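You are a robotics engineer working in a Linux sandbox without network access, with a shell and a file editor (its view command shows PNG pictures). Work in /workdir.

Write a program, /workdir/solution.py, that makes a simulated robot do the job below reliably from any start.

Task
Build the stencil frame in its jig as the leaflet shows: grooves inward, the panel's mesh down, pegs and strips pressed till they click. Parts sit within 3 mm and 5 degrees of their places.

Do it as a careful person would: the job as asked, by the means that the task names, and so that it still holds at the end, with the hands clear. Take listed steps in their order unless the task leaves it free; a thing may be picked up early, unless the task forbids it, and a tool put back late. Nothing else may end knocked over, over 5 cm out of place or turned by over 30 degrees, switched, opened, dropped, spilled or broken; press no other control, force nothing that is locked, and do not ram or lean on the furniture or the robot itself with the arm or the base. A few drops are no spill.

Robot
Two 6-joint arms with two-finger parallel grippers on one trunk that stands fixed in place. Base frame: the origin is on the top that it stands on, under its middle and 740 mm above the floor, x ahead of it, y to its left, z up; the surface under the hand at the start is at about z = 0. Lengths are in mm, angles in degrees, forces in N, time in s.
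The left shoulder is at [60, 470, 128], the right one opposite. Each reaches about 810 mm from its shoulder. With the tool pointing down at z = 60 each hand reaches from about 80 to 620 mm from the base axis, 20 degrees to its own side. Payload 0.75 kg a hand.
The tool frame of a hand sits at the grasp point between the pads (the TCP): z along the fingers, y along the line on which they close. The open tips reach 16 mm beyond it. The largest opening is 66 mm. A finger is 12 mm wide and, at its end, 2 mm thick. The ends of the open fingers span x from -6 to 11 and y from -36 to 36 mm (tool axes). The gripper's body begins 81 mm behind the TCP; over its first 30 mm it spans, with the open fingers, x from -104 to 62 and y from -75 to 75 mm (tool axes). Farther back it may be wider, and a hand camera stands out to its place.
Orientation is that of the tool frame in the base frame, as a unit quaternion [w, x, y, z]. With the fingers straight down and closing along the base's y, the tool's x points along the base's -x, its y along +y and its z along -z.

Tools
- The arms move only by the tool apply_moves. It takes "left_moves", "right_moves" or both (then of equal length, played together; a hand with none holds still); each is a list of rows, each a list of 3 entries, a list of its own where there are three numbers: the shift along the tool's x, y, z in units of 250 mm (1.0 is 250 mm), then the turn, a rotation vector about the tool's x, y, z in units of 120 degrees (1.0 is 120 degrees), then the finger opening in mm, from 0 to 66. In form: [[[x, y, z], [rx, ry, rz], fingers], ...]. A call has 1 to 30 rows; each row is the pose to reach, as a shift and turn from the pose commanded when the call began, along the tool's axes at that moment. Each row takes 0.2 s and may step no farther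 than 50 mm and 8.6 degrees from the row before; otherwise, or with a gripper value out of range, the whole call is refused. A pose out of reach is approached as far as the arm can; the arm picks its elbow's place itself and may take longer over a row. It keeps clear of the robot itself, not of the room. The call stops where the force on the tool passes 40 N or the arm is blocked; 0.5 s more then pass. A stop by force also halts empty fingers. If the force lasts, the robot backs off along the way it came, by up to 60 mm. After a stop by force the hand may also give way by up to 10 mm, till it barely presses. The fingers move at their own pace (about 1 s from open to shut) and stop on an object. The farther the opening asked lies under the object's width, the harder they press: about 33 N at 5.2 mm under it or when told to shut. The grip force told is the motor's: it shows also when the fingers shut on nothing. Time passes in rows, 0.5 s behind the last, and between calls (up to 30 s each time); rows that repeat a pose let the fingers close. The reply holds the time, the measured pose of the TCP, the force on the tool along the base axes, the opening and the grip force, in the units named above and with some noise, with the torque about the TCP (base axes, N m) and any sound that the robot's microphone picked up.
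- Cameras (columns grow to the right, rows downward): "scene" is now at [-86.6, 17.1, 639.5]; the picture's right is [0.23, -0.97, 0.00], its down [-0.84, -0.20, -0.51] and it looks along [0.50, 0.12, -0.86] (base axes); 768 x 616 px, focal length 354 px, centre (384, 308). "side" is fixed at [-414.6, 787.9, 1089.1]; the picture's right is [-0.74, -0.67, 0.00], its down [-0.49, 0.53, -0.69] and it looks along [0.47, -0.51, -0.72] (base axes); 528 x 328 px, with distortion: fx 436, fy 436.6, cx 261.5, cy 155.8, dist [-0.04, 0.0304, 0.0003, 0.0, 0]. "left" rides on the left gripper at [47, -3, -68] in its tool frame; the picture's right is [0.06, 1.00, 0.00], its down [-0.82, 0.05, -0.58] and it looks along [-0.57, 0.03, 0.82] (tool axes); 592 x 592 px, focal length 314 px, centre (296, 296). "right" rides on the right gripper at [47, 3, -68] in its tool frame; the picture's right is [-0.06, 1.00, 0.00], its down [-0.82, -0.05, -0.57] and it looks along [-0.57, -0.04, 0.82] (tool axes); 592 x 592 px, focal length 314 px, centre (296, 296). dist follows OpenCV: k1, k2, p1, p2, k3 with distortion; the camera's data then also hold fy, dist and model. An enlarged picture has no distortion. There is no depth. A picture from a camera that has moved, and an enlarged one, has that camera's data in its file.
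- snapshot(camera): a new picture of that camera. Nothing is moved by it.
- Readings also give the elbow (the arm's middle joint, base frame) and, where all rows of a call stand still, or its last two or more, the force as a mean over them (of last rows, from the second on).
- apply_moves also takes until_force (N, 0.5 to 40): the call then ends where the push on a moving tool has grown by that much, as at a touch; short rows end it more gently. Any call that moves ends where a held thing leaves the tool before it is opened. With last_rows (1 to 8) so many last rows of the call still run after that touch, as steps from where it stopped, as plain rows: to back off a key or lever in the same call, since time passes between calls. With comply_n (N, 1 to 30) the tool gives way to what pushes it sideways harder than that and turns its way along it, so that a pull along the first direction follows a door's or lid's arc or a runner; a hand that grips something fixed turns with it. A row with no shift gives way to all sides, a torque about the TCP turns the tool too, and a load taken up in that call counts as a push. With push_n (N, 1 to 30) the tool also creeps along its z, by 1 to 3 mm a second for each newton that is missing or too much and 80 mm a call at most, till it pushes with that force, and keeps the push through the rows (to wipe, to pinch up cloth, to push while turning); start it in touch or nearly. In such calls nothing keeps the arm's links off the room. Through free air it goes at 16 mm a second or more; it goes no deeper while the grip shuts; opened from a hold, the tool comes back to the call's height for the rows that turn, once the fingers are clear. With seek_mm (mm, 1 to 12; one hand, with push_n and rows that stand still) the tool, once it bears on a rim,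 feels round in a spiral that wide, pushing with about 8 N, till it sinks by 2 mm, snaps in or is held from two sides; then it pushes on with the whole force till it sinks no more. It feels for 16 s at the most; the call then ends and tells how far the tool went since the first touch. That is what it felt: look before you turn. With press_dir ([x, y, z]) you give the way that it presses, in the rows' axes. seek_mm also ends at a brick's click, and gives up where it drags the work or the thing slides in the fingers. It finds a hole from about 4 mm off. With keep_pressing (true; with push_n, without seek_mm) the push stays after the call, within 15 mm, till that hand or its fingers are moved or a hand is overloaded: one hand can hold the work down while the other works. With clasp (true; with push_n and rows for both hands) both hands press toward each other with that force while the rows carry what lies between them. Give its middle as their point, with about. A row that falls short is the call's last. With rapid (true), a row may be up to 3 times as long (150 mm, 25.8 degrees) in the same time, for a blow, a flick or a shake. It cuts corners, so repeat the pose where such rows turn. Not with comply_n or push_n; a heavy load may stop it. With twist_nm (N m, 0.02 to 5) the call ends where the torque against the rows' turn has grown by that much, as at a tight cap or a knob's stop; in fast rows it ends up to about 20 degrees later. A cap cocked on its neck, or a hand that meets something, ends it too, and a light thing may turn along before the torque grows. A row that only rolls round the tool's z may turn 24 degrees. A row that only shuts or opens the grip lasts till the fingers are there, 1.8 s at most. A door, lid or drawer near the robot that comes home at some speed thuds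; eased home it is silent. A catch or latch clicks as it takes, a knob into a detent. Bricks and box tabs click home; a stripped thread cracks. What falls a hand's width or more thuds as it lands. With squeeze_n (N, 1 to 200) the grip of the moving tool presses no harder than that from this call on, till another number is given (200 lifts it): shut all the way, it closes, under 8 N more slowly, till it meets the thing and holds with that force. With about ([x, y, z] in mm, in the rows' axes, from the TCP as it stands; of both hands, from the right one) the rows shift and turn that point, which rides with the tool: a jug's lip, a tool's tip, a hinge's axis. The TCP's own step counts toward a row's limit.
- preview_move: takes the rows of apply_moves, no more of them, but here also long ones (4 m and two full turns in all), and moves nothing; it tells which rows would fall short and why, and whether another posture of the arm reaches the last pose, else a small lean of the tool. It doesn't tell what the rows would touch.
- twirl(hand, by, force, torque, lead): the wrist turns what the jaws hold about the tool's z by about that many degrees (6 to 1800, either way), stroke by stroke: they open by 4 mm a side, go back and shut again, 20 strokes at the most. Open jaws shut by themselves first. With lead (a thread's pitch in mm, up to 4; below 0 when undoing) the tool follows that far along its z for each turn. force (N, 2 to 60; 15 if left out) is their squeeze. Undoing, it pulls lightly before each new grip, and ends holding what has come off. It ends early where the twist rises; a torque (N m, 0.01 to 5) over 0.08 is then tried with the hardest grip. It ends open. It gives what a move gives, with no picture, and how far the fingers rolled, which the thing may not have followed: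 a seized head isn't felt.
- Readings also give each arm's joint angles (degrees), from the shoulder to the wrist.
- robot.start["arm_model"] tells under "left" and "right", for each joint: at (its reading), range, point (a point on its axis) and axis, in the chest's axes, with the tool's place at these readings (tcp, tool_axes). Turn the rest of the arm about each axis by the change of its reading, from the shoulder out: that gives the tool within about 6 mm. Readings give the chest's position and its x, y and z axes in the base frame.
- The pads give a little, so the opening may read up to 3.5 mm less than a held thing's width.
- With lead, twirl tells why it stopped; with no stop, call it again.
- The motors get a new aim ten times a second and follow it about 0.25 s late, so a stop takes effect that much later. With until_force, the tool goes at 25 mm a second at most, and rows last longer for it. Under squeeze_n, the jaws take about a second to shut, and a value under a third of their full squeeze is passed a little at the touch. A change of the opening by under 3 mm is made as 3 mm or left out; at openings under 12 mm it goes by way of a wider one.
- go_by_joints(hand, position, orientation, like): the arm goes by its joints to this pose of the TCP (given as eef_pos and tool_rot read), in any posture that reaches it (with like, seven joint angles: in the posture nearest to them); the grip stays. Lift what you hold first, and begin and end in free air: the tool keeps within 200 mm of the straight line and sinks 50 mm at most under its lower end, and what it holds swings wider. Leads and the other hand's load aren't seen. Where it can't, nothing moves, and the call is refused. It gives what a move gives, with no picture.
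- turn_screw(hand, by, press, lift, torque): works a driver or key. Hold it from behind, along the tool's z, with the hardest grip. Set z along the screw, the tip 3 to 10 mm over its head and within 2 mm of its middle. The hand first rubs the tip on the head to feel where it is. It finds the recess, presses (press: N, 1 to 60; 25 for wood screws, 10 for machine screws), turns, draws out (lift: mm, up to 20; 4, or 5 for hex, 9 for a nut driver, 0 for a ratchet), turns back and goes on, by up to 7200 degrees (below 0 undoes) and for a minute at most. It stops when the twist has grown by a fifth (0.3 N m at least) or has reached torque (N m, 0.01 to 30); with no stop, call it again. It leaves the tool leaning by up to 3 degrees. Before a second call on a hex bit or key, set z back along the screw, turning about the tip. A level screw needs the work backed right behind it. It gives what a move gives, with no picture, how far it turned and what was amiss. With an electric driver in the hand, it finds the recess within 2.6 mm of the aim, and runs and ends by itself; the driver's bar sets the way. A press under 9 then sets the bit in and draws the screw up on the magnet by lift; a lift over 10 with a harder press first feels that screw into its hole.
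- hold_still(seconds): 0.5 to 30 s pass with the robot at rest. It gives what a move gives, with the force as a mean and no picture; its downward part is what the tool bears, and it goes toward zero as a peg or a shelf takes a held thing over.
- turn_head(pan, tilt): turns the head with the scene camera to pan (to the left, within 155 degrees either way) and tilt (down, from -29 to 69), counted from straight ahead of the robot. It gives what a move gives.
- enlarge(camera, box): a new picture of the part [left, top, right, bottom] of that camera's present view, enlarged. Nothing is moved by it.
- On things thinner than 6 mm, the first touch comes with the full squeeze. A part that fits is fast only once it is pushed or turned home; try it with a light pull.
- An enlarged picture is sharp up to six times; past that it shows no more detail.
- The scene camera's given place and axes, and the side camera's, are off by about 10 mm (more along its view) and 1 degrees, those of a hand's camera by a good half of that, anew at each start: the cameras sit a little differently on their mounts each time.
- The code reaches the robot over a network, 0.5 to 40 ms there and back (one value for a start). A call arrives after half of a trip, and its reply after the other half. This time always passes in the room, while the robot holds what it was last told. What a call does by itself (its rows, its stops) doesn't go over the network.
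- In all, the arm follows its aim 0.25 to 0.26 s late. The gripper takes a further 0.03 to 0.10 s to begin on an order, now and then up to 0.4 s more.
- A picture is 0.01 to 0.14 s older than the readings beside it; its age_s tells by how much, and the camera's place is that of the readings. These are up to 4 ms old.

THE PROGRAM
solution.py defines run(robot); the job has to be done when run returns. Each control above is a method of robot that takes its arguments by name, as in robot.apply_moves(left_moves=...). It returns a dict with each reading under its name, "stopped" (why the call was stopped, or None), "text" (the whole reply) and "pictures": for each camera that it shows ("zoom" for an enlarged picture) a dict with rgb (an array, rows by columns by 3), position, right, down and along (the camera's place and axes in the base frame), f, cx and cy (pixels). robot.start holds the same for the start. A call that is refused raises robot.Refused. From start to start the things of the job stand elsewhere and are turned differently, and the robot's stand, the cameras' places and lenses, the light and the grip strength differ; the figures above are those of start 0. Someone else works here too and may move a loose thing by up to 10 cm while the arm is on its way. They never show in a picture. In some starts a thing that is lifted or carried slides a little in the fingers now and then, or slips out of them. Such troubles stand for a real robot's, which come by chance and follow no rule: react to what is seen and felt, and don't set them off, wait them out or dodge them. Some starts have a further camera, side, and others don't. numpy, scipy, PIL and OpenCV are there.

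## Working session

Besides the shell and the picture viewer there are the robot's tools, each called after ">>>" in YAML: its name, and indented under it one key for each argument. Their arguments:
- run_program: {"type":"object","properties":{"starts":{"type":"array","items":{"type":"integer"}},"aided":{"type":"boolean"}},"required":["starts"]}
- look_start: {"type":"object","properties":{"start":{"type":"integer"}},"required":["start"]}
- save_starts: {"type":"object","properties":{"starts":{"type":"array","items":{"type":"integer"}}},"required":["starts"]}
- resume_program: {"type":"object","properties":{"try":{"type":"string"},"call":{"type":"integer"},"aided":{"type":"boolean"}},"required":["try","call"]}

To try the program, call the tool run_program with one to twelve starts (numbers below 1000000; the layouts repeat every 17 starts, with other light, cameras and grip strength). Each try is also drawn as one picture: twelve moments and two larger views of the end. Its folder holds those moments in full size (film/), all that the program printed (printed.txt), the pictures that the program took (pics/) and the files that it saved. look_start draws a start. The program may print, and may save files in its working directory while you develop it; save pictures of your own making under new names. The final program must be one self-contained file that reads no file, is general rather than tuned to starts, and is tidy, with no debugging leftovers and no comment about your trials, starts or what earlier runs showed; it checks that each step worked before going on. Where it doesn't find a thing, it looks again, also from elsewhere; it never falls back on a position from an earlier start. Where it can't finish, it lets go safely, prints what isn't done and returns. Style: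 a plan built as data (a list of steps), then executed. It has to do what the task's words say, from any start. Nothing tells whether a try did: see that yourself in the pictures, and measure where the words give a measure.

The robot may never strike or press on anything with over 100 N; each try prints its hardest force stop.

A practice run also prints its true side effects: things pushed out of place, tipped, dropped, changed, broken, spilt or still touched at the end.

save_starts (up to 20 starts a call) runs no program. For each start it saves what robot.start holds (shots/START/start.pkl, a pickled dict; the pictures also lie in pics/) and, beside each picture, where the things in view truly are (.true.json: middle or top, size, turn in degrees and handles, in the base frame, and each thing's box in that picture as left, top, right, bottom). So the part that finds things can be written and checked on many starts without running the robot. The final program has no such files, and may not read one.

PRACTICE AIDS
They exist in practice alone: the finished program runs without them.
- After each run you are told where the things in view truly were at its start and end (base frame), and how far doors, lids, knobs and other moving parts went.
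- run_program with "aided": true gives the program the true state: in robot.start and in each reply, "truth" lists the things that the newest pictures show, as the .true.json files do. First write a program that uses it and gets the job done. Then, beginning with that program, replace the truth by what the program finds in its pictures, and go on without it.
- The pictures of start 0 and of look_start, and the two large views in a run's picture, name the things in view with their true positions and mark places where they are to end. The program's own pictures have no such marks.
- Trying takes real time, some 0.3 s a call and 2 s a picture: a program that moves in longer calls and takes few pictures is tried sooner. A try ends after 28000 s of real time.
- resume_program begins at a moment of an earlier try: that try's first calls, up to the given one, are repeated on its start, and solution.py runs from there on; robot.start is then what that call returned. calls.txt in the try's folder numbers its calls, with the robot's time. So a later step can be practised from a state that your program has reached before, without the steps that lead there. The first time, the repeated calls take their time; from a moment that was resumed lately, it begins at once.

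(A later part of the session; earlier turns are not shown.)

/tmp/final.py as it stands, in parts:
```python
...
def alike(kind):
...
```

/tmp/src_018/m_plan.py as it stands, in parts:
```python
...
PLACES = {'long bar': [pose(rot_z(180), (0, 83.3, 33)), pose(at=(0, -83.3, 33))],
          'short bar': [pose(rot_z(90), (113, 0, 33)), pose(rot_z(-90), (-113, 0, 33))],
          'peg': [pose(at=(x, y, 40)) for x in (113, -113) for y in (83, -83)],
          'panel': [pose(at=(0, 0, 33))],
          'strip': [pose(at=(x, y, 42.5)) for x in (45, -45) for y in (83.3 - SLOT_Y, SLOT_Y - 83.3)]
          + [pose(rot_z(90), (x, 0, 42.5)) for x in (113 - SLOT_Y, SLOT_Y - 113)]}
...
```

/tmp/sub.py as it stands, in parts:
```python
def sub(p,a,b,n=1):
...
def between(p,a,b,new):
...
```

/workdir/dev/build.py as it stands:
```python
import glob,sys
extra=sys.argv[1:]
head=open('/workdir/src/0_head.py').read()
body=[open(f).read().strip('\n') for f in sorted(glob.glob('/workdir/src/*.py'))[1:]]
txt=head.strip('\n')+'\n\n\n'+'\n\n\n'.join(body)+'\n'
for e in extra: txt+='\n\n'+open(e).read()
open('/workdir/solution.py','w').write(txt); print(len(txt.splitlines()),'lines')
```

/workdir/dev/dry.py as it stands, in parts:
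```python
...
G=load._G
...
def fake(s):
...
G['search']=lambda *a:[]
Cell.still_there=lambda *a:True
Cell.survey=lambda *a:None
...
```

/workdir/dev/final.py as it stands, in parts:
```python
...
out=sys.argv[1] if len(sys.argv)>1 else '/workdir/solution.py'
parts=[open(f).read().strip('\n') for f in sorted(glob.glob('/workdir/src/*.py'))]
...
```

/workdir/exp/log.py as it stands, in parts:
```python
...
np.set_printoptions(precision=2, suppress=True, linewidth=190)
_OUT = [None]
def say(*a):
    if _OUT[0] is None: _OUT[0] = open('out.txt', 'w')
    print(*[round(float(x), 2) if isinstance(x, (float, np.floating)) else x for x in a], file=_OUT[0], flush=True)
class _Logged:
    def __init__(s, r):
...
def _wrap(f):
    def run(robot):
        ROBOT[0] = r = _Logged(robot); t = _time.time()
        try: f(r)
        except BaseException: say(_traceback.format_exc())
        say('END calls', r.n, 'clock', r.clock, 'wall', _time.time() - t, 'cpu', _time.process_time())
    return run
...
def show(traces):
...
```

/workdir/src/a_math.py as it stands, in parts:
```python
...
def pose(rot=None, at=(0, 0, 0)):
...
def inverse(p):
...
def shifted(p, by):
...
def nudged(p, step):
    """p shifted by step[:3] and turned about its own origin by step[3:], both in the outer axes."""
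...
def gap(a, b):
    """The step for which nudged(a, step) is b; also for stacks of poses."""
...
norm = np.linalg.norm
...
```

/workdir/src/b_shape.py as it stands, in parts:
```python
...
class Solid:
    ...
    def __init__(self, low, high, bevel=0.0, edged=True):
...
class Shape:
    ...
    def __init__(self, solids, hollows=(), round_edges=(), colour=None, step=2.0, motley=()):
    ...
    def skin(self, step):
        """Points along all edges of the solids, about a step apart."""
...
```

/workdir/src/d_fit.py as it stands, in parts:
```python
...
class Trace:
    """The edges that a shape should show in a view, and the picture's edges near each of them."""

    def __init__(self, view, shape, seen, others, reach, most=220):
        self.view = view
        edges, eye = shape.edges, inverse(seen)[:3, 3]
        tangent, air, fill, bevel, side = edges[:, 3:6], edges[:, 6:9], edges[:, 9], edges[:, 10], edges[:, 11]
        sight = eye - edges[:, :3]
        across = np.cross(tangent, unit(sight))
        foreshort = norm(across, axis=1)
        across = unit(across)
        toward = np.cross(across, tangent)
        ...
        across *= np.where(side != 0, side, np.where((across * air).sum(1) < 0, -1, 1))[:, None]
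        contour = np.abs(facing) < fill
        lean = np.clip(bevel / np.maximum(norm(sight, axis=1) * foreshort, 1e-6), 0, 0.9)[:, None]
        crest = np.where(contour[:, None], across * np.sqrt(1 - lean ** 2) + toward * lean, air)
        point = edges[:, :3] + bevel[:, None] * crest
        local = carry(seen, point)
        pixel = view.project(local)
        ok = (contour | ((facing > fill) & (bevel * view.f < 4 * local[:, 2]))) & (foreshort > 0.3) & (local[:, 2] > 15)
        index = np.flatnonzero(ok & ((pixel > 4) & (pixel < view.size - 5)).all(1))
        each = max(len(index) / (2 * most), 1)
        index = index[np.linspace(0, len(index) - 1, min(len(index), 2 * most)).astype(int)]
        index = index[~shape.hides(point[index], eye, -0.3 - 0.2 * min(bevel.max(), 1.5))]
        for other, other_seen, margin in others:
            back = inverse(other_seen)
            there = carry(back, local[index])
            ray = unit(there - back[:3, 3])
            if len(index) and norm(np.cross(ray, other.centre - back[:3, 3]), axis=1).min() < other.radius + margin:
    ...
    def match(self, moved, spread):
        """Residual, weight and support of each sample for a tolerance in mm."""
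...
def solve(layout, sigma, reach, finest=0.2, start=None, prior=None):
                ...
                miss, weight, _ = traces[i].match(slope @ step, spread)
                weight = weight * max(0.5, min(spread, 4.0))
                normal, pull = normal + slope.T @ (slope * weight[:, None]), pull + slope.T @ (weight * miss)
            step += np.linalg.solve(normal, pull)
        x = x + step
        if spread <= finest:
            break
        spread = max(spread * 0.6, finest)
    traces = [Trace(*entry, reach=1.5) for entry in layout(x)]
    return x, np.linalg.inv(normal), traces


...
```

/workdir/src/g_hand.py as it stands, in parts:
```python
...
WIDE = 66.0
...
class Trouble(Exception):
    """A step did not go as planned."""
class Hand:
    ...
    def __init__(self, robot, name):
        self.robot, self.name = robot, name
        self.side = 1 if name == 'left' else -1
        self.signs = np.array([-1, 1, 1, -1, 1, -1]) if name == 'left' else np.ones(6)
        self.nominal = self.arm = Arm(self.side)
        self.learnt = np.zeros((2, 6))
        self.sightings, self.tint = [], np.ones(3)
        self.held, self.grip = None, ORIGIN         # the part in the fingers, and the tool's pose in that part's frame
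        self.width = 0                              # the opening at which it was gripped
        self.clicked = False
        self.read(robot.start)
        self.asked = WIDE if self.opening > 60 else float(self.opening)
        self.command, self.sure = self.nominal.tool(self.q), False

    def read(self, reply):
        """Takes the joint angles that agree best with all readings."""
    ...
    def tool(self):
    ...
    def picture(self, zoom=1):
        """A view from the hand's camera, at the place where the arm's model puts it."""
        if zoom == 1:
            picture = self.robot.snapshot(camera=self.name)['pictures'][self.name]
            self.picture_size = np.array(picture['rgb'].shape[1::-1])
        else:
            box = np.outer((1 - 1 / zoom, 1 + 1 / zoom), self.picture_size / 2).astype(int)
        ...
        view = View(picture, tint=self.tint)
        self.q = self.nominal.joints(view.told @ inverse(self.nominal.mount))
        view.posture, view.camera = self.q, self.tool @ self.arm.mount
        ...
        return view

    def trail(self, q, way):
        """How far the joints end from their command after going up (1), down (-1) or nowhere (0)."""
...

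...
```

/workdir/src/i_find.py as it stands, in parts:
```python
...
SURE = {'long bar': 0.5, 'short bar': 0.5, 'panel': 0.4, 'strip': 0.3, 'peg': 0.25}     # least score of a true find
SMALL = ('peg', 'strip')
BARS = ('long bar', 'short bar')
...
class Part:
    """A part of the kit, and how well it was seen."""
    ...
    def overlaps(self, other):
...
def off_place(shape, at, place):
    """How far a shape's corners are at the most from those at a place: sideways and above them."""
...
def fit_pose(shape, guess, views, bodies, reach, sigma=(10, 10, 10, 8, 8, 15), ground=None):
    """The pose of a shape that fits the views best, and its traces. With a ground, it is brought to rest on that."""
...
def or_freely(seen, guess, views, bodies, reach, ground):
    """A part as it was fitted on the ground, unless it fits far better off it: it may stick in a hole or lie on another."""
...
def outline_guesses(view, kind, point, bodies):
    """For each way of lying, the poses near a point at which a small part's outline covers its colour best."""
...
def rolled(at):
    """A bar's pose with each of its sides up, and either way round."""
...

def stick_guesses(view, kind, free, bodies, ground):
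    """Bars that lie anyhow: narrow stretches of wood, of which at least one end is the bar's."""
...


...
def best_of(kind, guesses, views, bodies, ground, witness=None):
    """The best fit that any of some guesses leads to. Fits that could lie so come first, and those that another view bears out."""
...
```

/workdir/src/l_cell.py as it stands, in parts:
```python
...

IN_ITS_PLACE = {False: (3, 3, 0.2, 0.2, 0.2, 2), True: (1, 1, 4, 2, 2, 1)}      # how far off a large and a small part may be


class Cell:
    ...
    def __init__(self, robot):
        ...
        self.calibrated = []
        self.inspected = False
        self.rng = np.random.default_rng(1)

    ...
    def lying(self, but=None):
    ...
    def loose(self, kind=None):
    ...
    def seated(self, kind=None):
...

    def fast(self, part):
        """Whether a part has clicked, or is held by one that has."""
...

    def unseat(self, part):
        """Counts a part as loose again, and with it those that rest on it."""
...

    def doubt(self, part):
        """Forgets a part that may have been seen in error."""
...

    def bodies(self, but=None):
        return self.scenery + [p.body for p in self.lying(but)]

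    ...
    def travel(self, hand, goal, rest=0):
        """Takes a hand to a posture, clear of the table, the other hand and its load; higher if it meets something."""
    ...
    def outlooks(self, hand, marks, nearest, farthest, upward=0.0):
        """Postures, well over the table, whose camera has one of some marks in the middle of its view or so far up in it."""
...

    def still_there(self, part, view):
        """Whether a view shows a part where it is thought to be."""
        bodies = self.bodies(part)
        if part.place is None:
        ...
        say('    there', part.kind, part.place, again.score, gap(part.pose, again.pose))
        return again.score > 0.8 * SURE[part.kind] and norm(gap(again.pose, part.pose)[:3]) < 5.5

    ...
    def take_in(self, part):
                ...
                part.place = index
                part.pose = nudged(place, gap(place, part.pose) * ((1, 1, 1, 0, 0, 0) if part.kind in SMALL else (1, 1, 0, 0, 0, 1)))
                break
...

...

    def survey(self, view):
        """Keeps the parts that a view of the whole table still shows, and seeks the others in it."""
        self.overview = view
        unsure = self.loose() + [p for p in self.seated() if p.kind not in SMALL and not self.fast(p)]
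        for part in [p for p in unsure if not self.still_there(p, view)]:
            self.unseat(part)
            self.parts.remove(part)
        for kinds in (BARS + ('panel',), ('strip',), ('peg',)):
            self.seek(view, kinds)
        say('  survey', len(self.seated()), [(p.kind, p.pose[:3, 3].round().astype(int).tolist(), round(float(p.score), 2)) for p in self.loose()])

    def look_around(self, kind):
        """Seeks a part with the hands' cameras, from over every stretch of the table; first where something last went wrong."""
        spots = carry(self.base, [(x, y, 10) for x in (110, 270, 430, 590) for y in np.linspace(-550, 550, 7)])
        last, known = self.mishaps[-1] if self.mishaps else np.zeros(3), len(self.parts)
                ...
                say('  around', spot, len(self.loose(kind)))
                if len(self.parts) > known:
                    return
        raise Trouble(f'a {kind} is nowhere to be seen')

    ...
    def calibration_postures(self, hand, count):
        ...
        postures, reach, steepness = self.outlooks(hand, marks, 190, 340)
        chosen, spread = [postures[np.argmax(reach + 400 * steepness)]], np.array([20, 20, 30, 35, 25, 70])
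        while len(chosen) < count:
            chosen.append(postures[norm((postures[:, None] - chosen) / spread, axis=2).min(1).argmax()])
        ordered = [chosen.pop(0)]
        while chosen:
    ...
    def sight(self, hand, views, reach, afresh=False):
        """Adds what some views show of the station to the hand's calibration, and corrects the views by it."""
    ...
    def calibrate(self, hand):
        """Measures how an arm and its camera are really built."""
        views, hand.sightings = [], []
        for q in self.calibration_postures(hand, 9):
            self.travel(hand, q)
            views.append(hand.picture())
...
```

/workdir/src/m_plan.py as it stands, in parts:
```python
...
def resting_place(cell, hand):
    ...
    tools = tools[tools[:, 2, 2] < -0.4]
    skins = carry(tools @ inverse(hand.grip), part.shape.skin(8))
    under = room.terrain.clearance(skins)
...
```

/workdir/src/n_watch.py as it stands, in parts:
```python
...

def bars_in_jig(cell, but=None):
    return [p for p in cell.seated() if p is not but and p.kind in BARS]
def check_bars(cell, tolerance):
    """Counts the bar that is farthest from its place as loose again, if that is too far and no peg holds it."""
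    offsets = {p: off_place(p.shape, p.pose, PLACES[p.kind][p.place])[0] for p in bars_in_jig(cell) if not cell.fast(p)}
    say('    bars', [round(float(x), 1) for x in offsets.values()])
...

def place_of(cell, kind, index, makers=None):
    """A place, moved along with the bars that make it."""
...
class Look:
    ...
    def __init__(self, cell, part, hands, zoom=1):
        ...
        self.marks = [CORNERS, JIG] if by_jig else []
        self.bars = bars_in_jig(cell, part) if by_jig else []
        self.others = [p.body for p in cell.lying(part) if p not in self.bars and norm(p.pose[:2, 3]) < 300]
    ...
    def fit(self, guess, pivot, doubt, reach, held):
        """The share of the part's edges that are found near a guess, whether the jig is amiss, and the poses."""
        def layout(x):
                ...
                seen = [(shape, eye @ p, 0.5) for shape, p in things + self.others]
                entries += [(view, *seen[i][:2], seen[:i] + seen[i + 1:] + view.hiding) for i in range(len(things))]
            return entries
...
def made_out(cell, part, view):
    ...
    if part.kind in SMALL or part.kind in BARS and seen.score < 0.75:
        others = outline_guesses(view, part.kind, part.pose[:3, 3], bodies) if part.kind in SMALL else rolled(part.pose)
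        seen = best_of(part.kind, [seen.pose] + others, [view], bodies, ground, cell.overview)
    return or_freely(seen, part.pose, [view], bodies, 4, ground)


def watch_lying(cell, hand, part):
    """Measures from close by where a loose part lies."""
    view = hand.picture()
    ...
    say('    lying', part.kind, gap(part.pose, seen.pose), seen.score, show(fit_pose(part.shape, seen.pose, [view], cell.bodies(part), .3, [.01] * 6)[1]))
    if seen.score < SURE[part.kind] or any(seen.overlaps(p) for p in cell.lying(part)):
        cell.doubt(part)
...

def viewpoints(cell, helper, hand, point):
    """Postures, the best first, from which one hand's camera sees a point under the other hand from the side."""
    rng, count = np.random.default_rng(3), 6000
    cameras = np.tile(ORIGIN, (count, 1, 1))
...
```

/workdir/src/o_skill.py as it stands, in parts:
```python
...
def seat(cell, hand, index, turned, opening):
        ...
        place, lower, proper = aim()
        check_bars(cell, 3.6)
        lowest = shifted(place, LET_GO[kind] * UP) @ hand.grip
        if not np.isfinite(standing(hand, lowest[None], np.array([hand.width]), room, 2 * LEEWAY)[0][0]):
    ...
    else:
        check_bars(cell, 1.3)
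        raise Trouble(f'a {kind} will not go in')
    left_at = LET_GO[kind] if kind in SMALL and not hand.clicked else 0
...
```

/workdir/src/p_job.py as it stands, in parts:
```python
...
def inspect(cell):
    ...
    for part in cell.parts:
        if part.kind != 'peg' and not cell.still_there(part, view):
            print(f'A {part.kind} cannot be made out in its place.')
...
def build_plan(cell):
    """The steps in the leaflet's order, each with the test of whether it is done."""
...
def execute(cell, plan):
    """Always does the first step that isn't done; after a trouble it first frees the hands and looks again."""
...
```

View /workdir/pics/m.png

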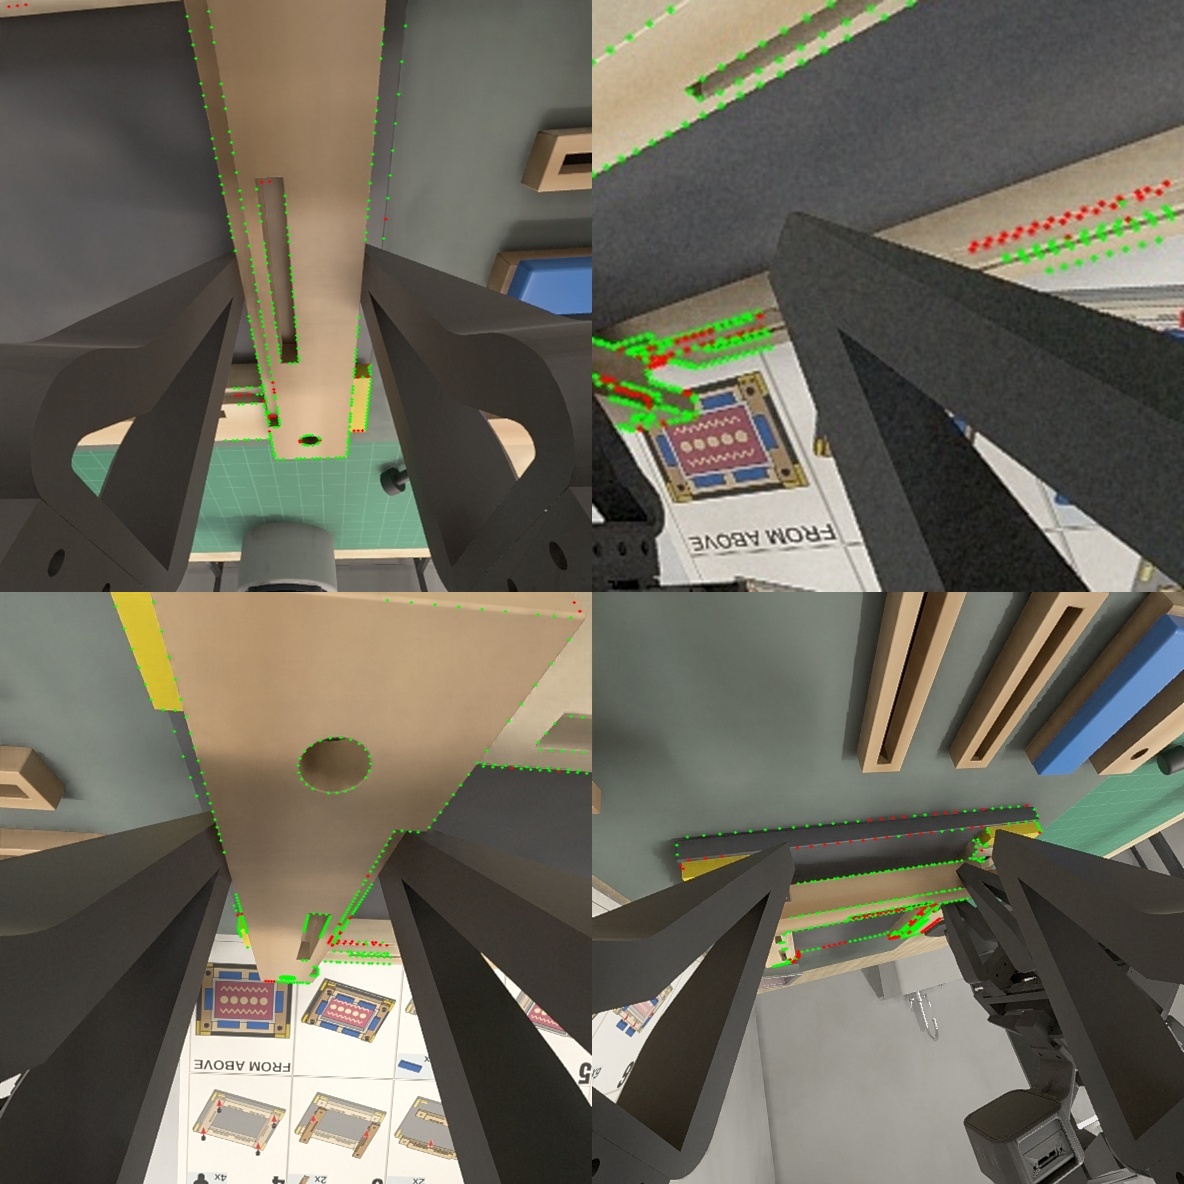

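```bash
cd /workdir && cat src/f_terrain.py; cat dev/load.py; cat dev/replay.py; cat dev/sub.py; ls /tmp/views | wc -l; du -sh /tmp/views
```

```text
# ---------------------------------------------------------------- what stands on the table

class Terrain:
    """The height of everything on the table, for each square millimetre of the jig's frame."""

    CORNER, CELLS = np.array([-900, -560]), np.array([1800, 980])

    def __init__(self, height=None):
        self.height = np.zeros(self.CELLS, np.float32) if height is None else height

    def _column(self, solid, at):
        """The cells under a solid, and its top over each; NaN beside it."""
        corners = carry(at, solid.corners)[:, :2] - self.CORNER
        low = np.clip(np.floor(corners.min(0)), 0, self.CELLS).astype(int)
        high = np.clip(np.ceil(corners.max(0)), 0, self.CELLS).astype(int)
        x, y = np.ogrid[low[0]:high[0], low[1]:high[1]]
        x, y = x + self.CORNER[0] + 0.5, y + self.CORNER[1] + 0.5
        top, bottom = np.inf, -np.inf
        for a, b, c, d in solid.planes @ inverse(at):
            level = -(a * x + b * y + d) / math.copysign(max(abs(c), 1e-6), c)
            top, bottom = (np.minimum(top, level), bottom) if math.copysign(1, c) > 0 else (top, np.maximum(bottom, level))
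        return self.height[low[0]:high[0], low[1]:high[1]], np.where(top >= bottom, top, np.nan)

    def plus(self, bodies):
        """This terrain with more shapes, each at its pose, on it."""
        out = Terrain(self.height.copy())
        for shape, at in bodies:
            for solid in shape.solids:
                cells, top = out._column(solid, at)
                np.fmax(cells, top, out=cells, casting='unsafe')
            for hollow in shape.hollows if at[2, 2] > 0.9 else ():
                cells, top = out._column(hollow, at)
                cells[~np.isnan(top)] = carry(at, hollow.corners)[:, 2].min()
        return out

    def grown(self, margin):
        """This terrain with everything so much wider to all sides; narrower for a margin below 0."""
        size = 2 * abs(margin) + 1
        form = cv2.getStructuringElement(cv2.MORPH_ELLIPSE if size < 10 else cv2.MORPH_RECT, (size, size))
        return Terrain((cv2.dilate if margin > 0 else cv2.erode)(self.height, form))

    def clearance(self, points):
        """How high the nearest of some points, or of each row of points, is over the terrain."""
        x = np.clip(points[..., 0] - self.CORNER[0], 0, self.CELLS[0] - 1).astype(np.intp)
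        y = np.clip(points[..., 1] - self.CORNER[1], 0, self.CELLS[1] - 1).astype(np.intp)
        return (points[..., 2] - self.height[x, y]).min(-1)

    def dropped(self, shape, at, way, reach):
        """The pose nearest to a given one, along a way, at which a shape comes to lie on the terrain."""
        steps = np.arange(-reach, reach, 0.5 if reach < 20 else 1.0)
        touching = self.clearance(carry(at, shape.skin(5)) + steps[:, None, None] * way) < 0
        landings = steps[1:][touching[1:] & ~touching[:-1]]
        return shifted(at, way * min(landings, key=abs, default=0))

    def tipped(self, shape, at):
        """A pose, tilted as the shape would be if it were laid on the terrain there."""
        for _ in range(2):
            points = carry(at, shape.skin(5))
            arms = np.c_[np.ones(len(points)), (points - at[:3, 3])[:, :2]]
            _, a, b = linprog((1, 0, 0), -arms, self.clearance(points[:, None]), bounds=[(None, None), (-0.25, 0.25), (-0.25, 0.25)]).x
            at = nudged(at, np.degrees([0, 0, 0, b, -a, 0]))
        return at

    def under(self, view, pixels, height):
        """The points that some pixels show, if their middle is so high over the terrain."""
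        levels = np.arange(90.0, -1, -1)
        over = self.clearance(view.on_level(pixels.mean(0), levels[:, None])[:, None])
        return view.on_level(pixels, levels[np.argmax(over <= height)])
import glob,pickle,sys,time,json,os
_G=globals()
for _f in sorted(glob.glob('/workdir/src/*.py')): exec(compile(open(_f).read(),_f,'exec'),_G)
from sheet import sheet,pics
np.set_printoptions(precision=2,suppress=True,linewidth=170)
def draw(traces,k=1,gamma=.7,spread=.3):
    v=traces[0].view; im=(255*(v.rgb/255.)**gamma).astype(np.uint8)
    im=cv2.resize(im,None,fx=k,fy=k,interpolation=cv2.INTER_CUBIC)
    for t in traces:
        if not t.count or t.view is not v: continue
        s=t.match(np.zeros(t.count),spread)[2]
        for p,q in zip(t.pixel,s): cv2.circle(im,tuple((((p+.5)*k-.5)*16).round().astype(int).tolist()),20,(0,255,0) if q>.3 else (255,0,0),-1,cv2.LINE_AA,4)
    return im
def loadpic(f):
    d=json.load(open(f[:-4]+'.json')); d['rgb']=cv2.imread(f)[...,::-1].copy(); return d
def scene_tiles(s):
    return [loadpic(f) for f in sorted(glob.glob(f'/workdir/runs/0{"09" if s<12 else "10"}_start{s}/pics/*_zoom.png'))]
def truth(s):
    T={}
    for f in glob.glob(f'/workdir/shots/{s}/pics/*.true.json'):
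        for t in json.load(open(f))['things']: T[t['name'],tuple(t['centre'])]=t
    return list(T.values())
Y0={s:80 for s in range(17)}; Y0.update({3:30,4:30,5:180,13:180,6:-120,15:-120,16:-120,14:-20})
KIND={'long frame bar':'long bar','short frame bar':'short bar','stencil panel':'panel','corner peg':'peg','locking strip':'strip'}
def true_base(s): return inverse(pose(rot_z(-90),[370,Y0[s%17],0]))
"""replay(run, n): runs the try's solution.py on the recorded replies till call n (or the end); gives its globals and frames."""
import sys,glob,os,json,pickle,cv2,numpy as np; sys.path.insert(0,'/workdir/dev')
from calls import calls
class Halt(BaseException): pass
def replay(run,n=10**9,verbose=False,patch=None):
    C=calls(run); files=[f for f in sorted(glob.glob(f'/workdir/runs/{run}/pics/*.png'),key=lambda f:int(os.path.basename(f).split('_')[0])) if int(os.path.basename(f).split('_')[0])>0]
    src=open(f'/workdir/runs/{run}/solution.py').read().replace('run = _wrap(run)','')
    G={'__name__':'sol'}; exec(compile(src,f'/workdir/runs/{run}/solution.py','exec'),G)
    G['say']=(lambda *a:print(*[round(float(x),2) if isinstance(x,(float,np.floating)) else x for x in a])) if verbose else lambda *a:None
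    G['show']=lambda *a:''; G['keep']=lambda *a:''
    if patch: patch(G)
    class R:
        Refused=RuntimeError; start=C[0][2]; i=0; n=0; k=0; clock=0
        def __getattr__(s,name):
            def call(**kw):
                if s.n>=n or s.i+1>=len(C): raise Halt
                s.i+=1; nm,kw0,rep=C[s.i]
                if nm!=name: print('DIVERGED at',s.i,nm,name); raise Halt
                if isinstance(rep,str): raise RuntimeError(rep)
                s.n+=1
                for cam,p in rep['pictures'].items():
                    while not files[s.k].endswith(f'_{cam}.png'): s.k+=1
                    p['rgb']=cv2.imread(files[s.k])[...,::-1].copy(); p['file']=files[s.k]; s.k+=1
                return rep
            return call
    F={}
    try: G['run'](R())
    except BaseException as e:
        if not isinstance(e,Halt): print('raised',repr(e))
        tb=e.__traceback__
        while tb: F[tb.tb_frame.f_code.co_name]=tb.tb_frame.f_locals; tb=tb.tb_next
    return G,F
def sub(p,a,b,n=1):
    p='/workdir/'+p; s=open(p).read(); assert a in s,(p,a); open(p,'w').write(s.replace(a,b) if n==0 else s.replace(a,b,n))
def between(p,a,b,new):
    p='/workdir/'+p; s=open(p).read(); i=s.index(a); j=s.index(b,i) if b else len(s); open(p,'w').write(s[:i]+new+s[j:])
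8
159M	/tmp/views
```

```bash
cd /workdir && export OMP_NUM_THREADS=1 && cat > /tmp/mem.py <<'E'
import sys; sys.argv+=['-f']; sys.path.insert(0,'/workdir/dev')
from dry import *
import tracemalloc,resource
peak={}
def wrap(name,f):
    def g(*a,**k):
        tracemalloc.reset_peak(); b=tracemalloc.get_traced_memory()[0]; t=time.time()
        r=f(*a,**k); key=name+(a[1].held.kind if name=='resting_place' else '')
        peak[key]=max(peak.get(key,(0,0)),((tracemalloc.get_traced_memory()[1]-b)>>20,round(time.time()-t,1))); return r
    return g
for n in ('resting_place','stand_by','pressing_pose','plan_pick','chain_of_holds','next_part'): G[n]=wrap(n,G[n])
print(resource.getrusage(0).ru_maxrss>>10)
tracemalloc.start()
c,r=fake(3); wrap('cal',c.calibration_postures)(c.hands[0],9)
_bring=G['bring']; seen=set()
def flaky(cell,part):
    if part.kind not in seen: seen.add(part.kind); raise Trouble('test')
    _bring(cell,part)
G['bring']=flaky
plan=build_plan(c); execute(c,plan); print(peak, tracemalloc.get_traced_memory()[0]>>20, resource.getrusage(0).ru_maxrss>>10)
E
python3 /tmp/mem.py | grep -v test
```

```text
102
{'cal': (25, 0.2), 'next_part': (60, 0.3), 'chain_of_holds': (65, 0.4), 'plan_pick': (66, 0.7), 'resting_placelong bar': (79, 0.7), 'stand_by': (31, 0.2), 'resting_placeshort bar': (75, 0.7), 'resting_placepeg': (52, 1.0), 'pressing_pose': (20, 0.1), 'resting_placepanel': (549, 2.3), 'resting_placestrip': (104, 1.2)} 89 757
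```

```bash
cd /workdir && cat > /tmp/e10.py <<'E'
import sys; sys.path.insert(0,'/workdir/dev')
from sub import *
# told mount
sub('src/g_hand.py','''        self.learnt = np.zeros((2, 6))
        self.sightings,''','''        self.told_mount = self.nominal.mount        # the camera's place on the hand, as its pictures tell it
        self.learnt = np.zeros((2, 6))
        self.sightings,''')
sub('src/g_hand.py',"view.told @ inverse(self.nominal.mount))","view.told @ inverse(self.told_mount))")
sub('src/g_hand.py','''    def trail(self, q, way):''','''    def gauge_mount(self):
        """Compares the readings of the arm at rest with the place that its camera tells."""
        mounts = []
        for _ in range(5):
            self.read(self.robot.hold_still(seconds=0.5))
            mounts.append(inverse(self.nominal.tool(self.q)) @ self.picture().told)
        self.told_mount = nudged(mounts[0], gap(mounts[0], np.array(mounts)).mean(0))
        self.read(self.reply)

    def trail(self, q, way):''')
sub('src/l_cell.py','''        views, hand.sightings = [], []
        for q in self.calibration_postures''','''        views, hand.sightings = [], []
        hand.gauge_mount()
        for q in self.calibration_postures''')
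# memory
sub('src/m_plan.py',"part.shape.skin(8))","part.shape.skin(8 if part.kind in SMALL else 20))")
# bars from above only
sub('src/d_fit.py','''    def __init__(self, view, shape, seen, others, reach, most=220):''','''    def __init__(self, view, shape, seen, others, from_above=False, reach=1.5, most=220):''')
sub('src/d_fit.py','''        index = np.flatnonzero(ok & (''','''        if from_above:      # edges that the sight grazes tell more of the camera's height than of where they lie
            ok &= np.abs(across[:, 2]) < 0.87
        index = np.flatnonzero(ok & (''')
sub('src/d_fit.py',"[Trace(*entry, reach=1.5) for","[Trace(*entry) for")
sub('src/n_watch.py',"seen[:i] + seen[i + 1:] + view.hiding) for i in range(len(things))]","seen[:i] + seen[i + 1:] + view.hiding, 0 < i <= len(bars)) for i in range(len(things))]")
between('src/n_watch.py','def bars_in_jig','def place_of','')
sub('src/n_watch.py','bars_in_jig(cell)','cell.bars()',0)
sub('src/n_watch.py','bars_in_jig(cell, part)','cell.bars(part)',0)
sub('src/l_cell.py','''    def fast(self, part):''','''    def bars(self, but=None):
        return [p for p in self.seated() if p is not but and p.kind in BARS]

    def fast(self, part):''')
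sub('src/l_cell.py','''    def unseat(self, part):''','''    def stray_bar(self, tolerance):
        """The bar that is farthest from its place, if that is too far and no peg holds it."""
        offsets = {p: off_place(p.shape, p.pose, PLACES[p.kind][p.place])[0] for p in self.bars() if not self.fast(p)}
        say('    bars', [round(float(x), 1) for x in offsets.values()])
        return max((p for p in offsets if offsets[p] > tolerance), key=offsets.get, default=None)

    def unseat(self, part):''')
sub('src/l_cell.py','''        self.inspected = False
''','''        self.jammed = False         # whether the last part would not go in
        self.inspected = False
''')
sub('src/o_skill.py','''        check_bars(cell, 3.6)
''','''        if cell.stray_bar(3.6):
            raise Trouble('a bar seems to have been pushed out of its place')
''')
sub('src/o_skill.py','''        check_bars(cell, 1.3)
''','''        cell.jammed = True
''')
between('src/l_cell.py','    def still_there','        bodies = self.bodies(part)','''    def seen_again(self, part, view):
        """The pose at which a view shows a part, if that is about where it is thought to be."""
''')
sub('src/l_cell.py',"        return again.score > 0.8 * SURE[part.kind] and norm(gap(again.pose, part.pose)[:3]) < 5.5","        return again.pose if again.score > 0.8 * SURE[part.kind] and norm(gap(again.pose, part.pose)[:3]) < 5.5 else None")
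sub('src/p_job.py',"not cell.still_there(part, view)","cell.seen_again(part, view) is None")
between('src/l_cell.py','    def survey(self','        for kinds in (BARS','''    def survey(self, view):
        """Keeps the parts that a view of the whole table still shows, and seeks the others in it. A stray bar is to be laid anew."""
        self.overview = view
        unsure = self.loose() + [p for p in self.seated() if p.kind not in SMALL and not self.fast(p)]
        for part, at in [(p, self.seen_again(p, view)) for p in unsure]:
            if at is None:
                self.unseat(part)
                self.parts.remove(part)
            elif part.place is not None:
                part.pose = nudged(part.pose, gap(part.pose, at) * ON_THE_LEVEL)
        if bar := self.stray_bar(1.3 if self.jammed else 2.6):
            self.unseat(bar)
        self.jammed = False
''')
sub('src/l_cell.py',"a small part may be\n","a small part may be\nON_THE_LEVEL = (1, 1, 0, 0, 0, 1)       # the shifts and turns that keep a part lying flat\n")
sub('src/l_cell.py',"else (1, 1, 0, 0, 0, 1))","else ON_THE_LEVEL)")
sub('src/n_watch.py',"(1, 1, 0, 0, 0, 1)","ON_THE_LEVEL")
sub('src/o_skill.py',"(1, 1, 0, 0, 0, 1)","ON_THE_LEVEL")
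# examine
sub('src/l_cell.py','''    def look_around(self, kind):''','''    def examine(self, hand, part):
        """Looks at a doubtful part from three sides, and keeps it as they show it or forgets it. Tells whether it is there."""
        postures = self.outlooks(hand, [part.pose[:3, 3]], 165, 215, 0.3)[0]
        views, hand.asked = [], WIDE
        for index in spread_out((hand.arm.tool(postures) @ hand.arm.mount)[:, :3, 3], 0, 3):
            self.travel(hand, postures[index], 3)
            views.append(hand.picture())
        self.sight(hand, views, 3)
        bodies, ground, fits = self.bodies(part), self.ground(part), [Part(part.kind, part.pose)]
        for i, view in enumerate(views, 1):
            ending_with_it = views[i:] + views[:i]
            seen = best_of(part.kind, [part.pose] + other_lies(part, view, bodies), ending_with_it, bodies, ground)
            fits.append(or_freely(seen, seen.pose, ending_with_it, bodies, 4, ground))
        seen = max(fits, key=lambda fit: fit.score)
        say('  examine', part.kind, part.pose[:3, 3], gap(part.pose, seen.pose), [round(float(f.score), 2) for f in fits], views and show(fit_pose(part.shape, seen.pose, views, bodies, .3, [.01] * 6)[1]))
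        if self.bears_out(seen, part):
            part.pose = seen.pose
        else:
            self.doubt(part)
        return part in self.parts

    def look_around(self, kind):''')
sub('src/l_cell.py','''    def bodies(self, but=None):''','''    def bears_out(self, seen, part):
        """Whether what has been seen can be a part."""
        return seen.score > SURE[part.kind] and not any(seen.overlaps(p) for p in self.lying(part))

    def bodies(self, but=None):''')
sub('src/l_cell.py','''                if len(self.parts) > known:
                    return
''','''                if any([part.place is not None or self.examine(hand, part) for part in self.parts[known:]]):
                    return
''')
between('src/l_cell.py','        chosen, spread = [postures','        ordered = [chosen.pop(0)]','''        chosen = list(postures[spread_out(postures / (20, 20, 30, 35, 25, 70), np.argmax(reach + 400 * steepness), count)])
''')
open('/workdir/src/a_math.py','a').write('''

def spread_out(points, first, count):
    """The numbers of some points that lie far apart, from a first one on."""
    chosen = [first][:len(points)]
    while len(chosen) < min(count, len(points)):
        chosen.append(norm(points[:, None] - points[chosen], axis=2).min(1).argmax())
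    return chosen
''')
sub('src/i_find.py','''def stick_guesses(''','''def other_lies(part, view, bodies):
    """Other poses in which a part may be lying where it is."""
    if part.kind in SMALL:
        return outline_guesses(view, part.kind, part.pose[:3, 3], bodies)
    return rolled(part.pose) if part.kind in BARS else []


def stick_guesses(''')
between('src/n_watch.py','        others = outline_guesses','    return or_freely','''        seen = best_of(part.kind, [seen.pose] + other_lies(part, view, bodies), [view], bodies, ground, cell.overview)
''')
sub('src/n_watch.py','"""Measures from close by where a loose part lies."""','"""Measures from close by where a loose part lies. Tells whether it could be made out."""')
between('src/n_watch.py','    if seen.score < SURE[part.kind] or any','\n\ndef viewpoints','''    if not cell.bears_out(seen, part):
        return False
    part.pose = min(seen.pose @ alike(part.kind), key=lambda at: norm(gap(at, part.pose)[3:]))
    return True
''')
sub('src/o_skill.py','''        watch_lying(cell, hand, part)
''','''        if not watch_lying(cell, hand, part):
            if cell.examine(hand, part):
                continue
            raise Trouble(f'a {part.kind} is no longer where it was')
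''')
sub('dev/dry.py',"Cell.still_there=lambda *a:True","Cell.seen_again=lambda c,p,v:p.pose")
sub('exp/log.py',"'cpu', _time.process_time())","'cpu', _time.process_time(), 'MB', _mb())")
sub('exp/log.py',"_OUT = [None]\ndef say(*a):\n","_OUT = [None]\ndef _mb(): return __import__('resource').getrusage(0).ru_maxrss >> 10\ndef say(*a):\n    if a[0] == 'STEP': a += (_mb(),)\n")
E
python3 /tmp/e10.py && tail -c 600 src/a_math.py | head -8; grep -n "bars_in_jig\|check_bars\|still_there" src/*.py; python3 dev/final.py /tmp/final.py; export OMP_NUM_THREADS=1; python3 /tmp/mem.py | grep -v test; grep -n "def skin" -A14 src/b_shape.py; grep -n "def gap" -A8 src/a_math.py
```

```text
akes direction a to direction b."""
    axis = np.cross(a, b)
    if np.linalg.norm(axis) < 1e-9:
        axis = np.cross(a, [0.6, 0.8, 0.1])
    return turn(unit(axis) * angle_between(a, b))


norm = np.linalg.norm
2710 lines; longest 148
unused local panel_guesses {'bodies'}
unused local slot_guesses {'bodies'}
unused local stick_guesses {'bodies'}
undefined set()
101
{'cal': (25, 0.2), 'next_part': (60, 0.3), 'chain_of_holds': (65, 0.4), 'plan_pick': (66, 0.7), 'resting_placelong bar': (61, 0.6), 'stand_by': (31, 0.2), 'resting_placeshort bar': (59, 0.6), 'resting_placepeg': (52, 1.1), 'pressing_pose': (20, 0.1), 'resting_placepanel': (232, 1.0), 'resting_placestrip': (104, 1.2)} 89 444
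97:    def skin(self, step):
98-        """Points along all edges of the solids, about a step apart."""
99-        points = np.vstack([np.linspace(a, b, int(norm(b - a) / step) + 2) for s in self.solids for a, b in s.wires])
100-        return points[np.unique(np.floor(points / (0.5 * step) + 0.31), axis=0, return_index=True)[1]]
101-
102-    def distance(self, points):
103-        """A lower bound of each point's distance from the shape; below 0 inside."""
104-        return (self.planes[..., :3] @ points.T + self.planes[..., 3:]).max(1).min(0)
105-
106-    def covers(self, point):
107-        """Whether a point lies over the shape's box."""
108-        return ((self.low < point) & (point < self.high))[:2].all()
109-
110-    def hides(self, points, eye, grow):
111-        """Which points the shape, grown by so many mm, hides from the eye."""
59:def gap(a, b):
60-    """The step for which nudged(a, step) is b; also for stacks of poses."""
61-    return np.concatenate([b[..., :3, 3] - a[..., :3, 3], turn_vec(b[..., :3, :3] @ np.swapaxes(a[..., :3, :3], -1, -2))], -1)
62-
63-
64-def unit(v):
65-    v = np.asarray(v, float)
66-    return v / np.maximum(np.linalg.norm(v, axis=-1, keepdims=True), 1e-12)
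67-
```

```bash
cd /workdir && export OMP_NUM_THREADS=1 && python3 - <<'E'
import sys; sys.path.insert(0,'/workdir/dev')
from sub import *
s=open('/workdir/src/a_math.py').read()
print(s[:420])
s=s.replace('\n\n\nnorm = np.linalg.norm\n','\n')
i=s.index('\n\n')+2
s=s[:i]+'norm = np.linalg.norm\n'+s[i:]
open('/workdir/src/a_math.py','w').write(s)
E
cat > /tmp/ex.py <<'E'
import sys; sys.argv+=['-f','-v']; sys.path.insert(0,'/workdir/dev')
from dry import *
c,r=fake(3)
p=c.loose('peg')[0]; print(c.examine(c.hands[1],p), r.n)
p=c.loose('panel')[0]; print(c.examine(c.hands[0],p), r.n)
p.pose=shifted(p.pose,(2000,0,0)); print(c.examine(c.hands[0],p), r.n)
E
python3 /tmp/ex.py; python3 dev/build.py exp/log.py; sed -n 358,364p runs/024_start134/calls.txt; grep -n "TROUBLE" runs/024_start134/out.txt | cut -c1-100 | head -4
```

```text
# ---------------------------------------------------------------- poses

def turn(vec):
    """Rotation matrix of a rotation vector in degrees."""
    return cv2.Rodrigues(np.radians(np.asarray(vec, float)))[0]


def turn_vec(rot):
    """Rotation vector, in degrees, of a rotation matrix."""
    return Rotation.from_matrix(rot).as_rotvec(degrees=True)


def rot_x(angle):
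    c, s = math.cos(math.radians(angle)), mat
  examine peg [480.65 -98.72   8.36] [0. 0. 0. 0. 0. 0.] [0.0, 0.9, 0.9, 0.9] 
True 7
  examine panel [-303.43  106.28   18.02] [0. 0. 0. 0. 0. 0.] [0.0, 0.9, 0.9, 0.9] 
True 12
  examine panel [1696.57  106.28   18.02] [0. 0. 0. 0. 0. 0.] [0.0] []
False 12
2790 lines
358 899.7 s snapshot
359 906.2 s apply_moves
360 907.7 s apply_moves
361 908.8 s apply_moves
362 910.5 s apply_moves
363 913.6 s apply_moves
364 913.8 s enlarge
16:TROUBLE seat long bar 1 a long bar is no longer where it was 54 [('fit_part', 2541), ('pick_up', 
59:TROUBLE seat long bar 2 the long bar has slipped in the fingers 106 [('fit_part', 2546), ('bring'
216:TROUBLE seat peg 4 the peg has slipped in the fingers 361 [('fit_part', 2546), ('bring', 2521), 
230:TROUBLE seat peg 4 a peg is no longer where it was 372 [('fit_part', 2541), ('pick_up', 2321), (
```

```bash
cd /workdir && python3 - <<'E'
import re
s=open('/workdir/src/a_math.py').read()
print([l for l in s.split('\n') if re.match(r'[A-Za-z, _]+ = ',l) and not l.startswith(' ')])
consts=[l for l in s.split('\n') if re.match(r'[A-Za-z, _]+ = ',l) and not l.startswith(' ')]
print(s[:200])
E
grep -n -B3 -A3 "^[A-Z]" src/a_math.py
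```

```text
['norm = np.linalg.norm', 'UP = np.array([0., 0., 1.])', 'ORIGIN = np.eye(4)', 'DOWN = np.diag([-1., 1., -1.])']
# ---------------------------------------------------------------- poses

norm = np.linalg.norm
def turn(vec):
    """Rotation matrix of a rotation vector in degrees."""
    return cv2.Rodrigues(np.ra
77-    if np.linalg.norm(axis) < 1e-9:
78-        axis = np.cross(a, [0.6, 0.8, 0.1])
79-    return turn(unit(axis) * angle_between(a, b))
80:UP = np.array([0., 0., 1.])
81:ORIGIN = np.eye(4)
82:DOWN = np.diag([-1., 1., -1.])
83-
84-
85-def spread_out(points, first, count):
```

>>> resume_program:
  try: "024_start134"
  call: 363
  aided: true

```text
start 134: the program ran to its end; ended at 2754 s after 873 calls; force stops 0; side effects: none; picture: runs/025_start134/film.png
truly, at the start (base frame, mm): long frame bar middle [174.0, 241.0, 16.0], turned -71.0 degrees; short frame bar middle [448.0, -415.0, 19.0], turned -90.0 degrees; long frame bar middle [299.0, 180.0, 19.0], turned -90.0 degrees; short frame bar middle [510.0, -415.0, 19.0], turned -90.0 degrees; stencil panel middle [487.0, 229.0, 19.0], turned 47.0 degrees; corner peg middle [142.0, -291.0, 9.0], turned 134.0 degrees; corner peg middle [551.0, -399.0, 9.0], turned 4.0 degrees; corner peg middle [374.0, -415.0, 18.0], turned -86.0 degrees; corner peg middle [267.0, -523.0, 18.0], turned -178.0 degrees; locking strip middle [295.0, -355.0, 21.0], turned -90.0 degrees; locking strip middle [373.0, -558.0, 18.0], turned -155.0 degrees; locking strip middle [576.0, -459.0, 9.0], turned -2.0 degrees; locking strip middle [248.0, -595.0, 8.0], turned -78.0 degrees; locking strip middle [376.0, -320.0, 20.0], turned 62.0 degrees; locking strip middle [368.0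, -476.0, 17.0], turned 87.0 degrees; frame parts board middle [370.0, -120.0, 12.0], turned -90.0 degrees
truly, at the end (base frame, mm): long frame bar middle [448.0, 267.0, 41.0], turned 144.0 degrees; short frame bar middle [310.0, 265.0, 24.0], turned -125.0 degrees; long frame bar middle [353.0, 130.0, 19.0], turned -36.0 degrees; short frame bar middle [384.0, 209.0, 44.0], turned 26.0 degrees; stencil panel middle [487.0, 228.0, 19.0], turned 47.0 degrees; corner peg middle [455.0, 242.0, 72.0], turned 10.0 degrees; corner peg middle [483.0, -277.0, 24.0], turned 109.0 degrees; corner peg middle [262.0, 197.0, 29.0], turned 165.0 degrees; corner peg middle [357.0, 333.0, 34.0], turned 44.0 degrees; locking strip middle [295.0, -356.0, 21.0], turned -90.0 degrees; locking strip middle [373.0, -559.0, 18.0], turned -155.0 degrees; locking strip middle [576.0, -459.0, 9.0], turned -2.0 degrees; locking strip middle [248.0, -595.0, 8.0], turned -78.0 degrees; locking strip middle [375.0, -320.0, 20.0], turned 64.0 degrees; locking strip middle [368.0, -476.0, 17.0], turned 87.0 degrees
seat long bar 1: a short bar is no longer where it was
seat long bar 1: a long bar will not go in
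seat long bar 1: there is no room to put a long bar down
seat long bar 1: there is no room to put a long bar down
seat long bar 1: there is no room to put a long bar down
seat long bar 1: there is no room to put a long bar down
seat long bar 1: there is no room to put a long bar down
seat long bar 1: a long bar is no longer where it was
seat long bar 1: a long bar is no longer where it was
seat long bar 1: a long bar is nowhere to be seen
seat long bar 1: a long bar is nowhere to be seen
seat long bar 1: a long bar is nowhere to be seen
seat long bar 1: a long bar is nowhere to be seen
Not done: seat long bar 1; seat long bar 2; seat short bar 1; seat short bar 2; seat peg 1; press peg 1 till it clicks; seat peg 2; press peg 2 till it clicks; seat peg 3; press peg 3 till it clicks; seat peg 4; press peg 4 till it clicks; seat panel 1; seat strip 1; press strip 1 till it clicks; seat strip 2; press strip 2 till it clicks; seat strip 3; press strip 3 till it clicks; seat strip 4; press strip 4 till it clicks; seat strip 5; press strip 5 till it clicks; seat strip 6; press strip 6 till it clicks; clear the hands and look the frame over
```

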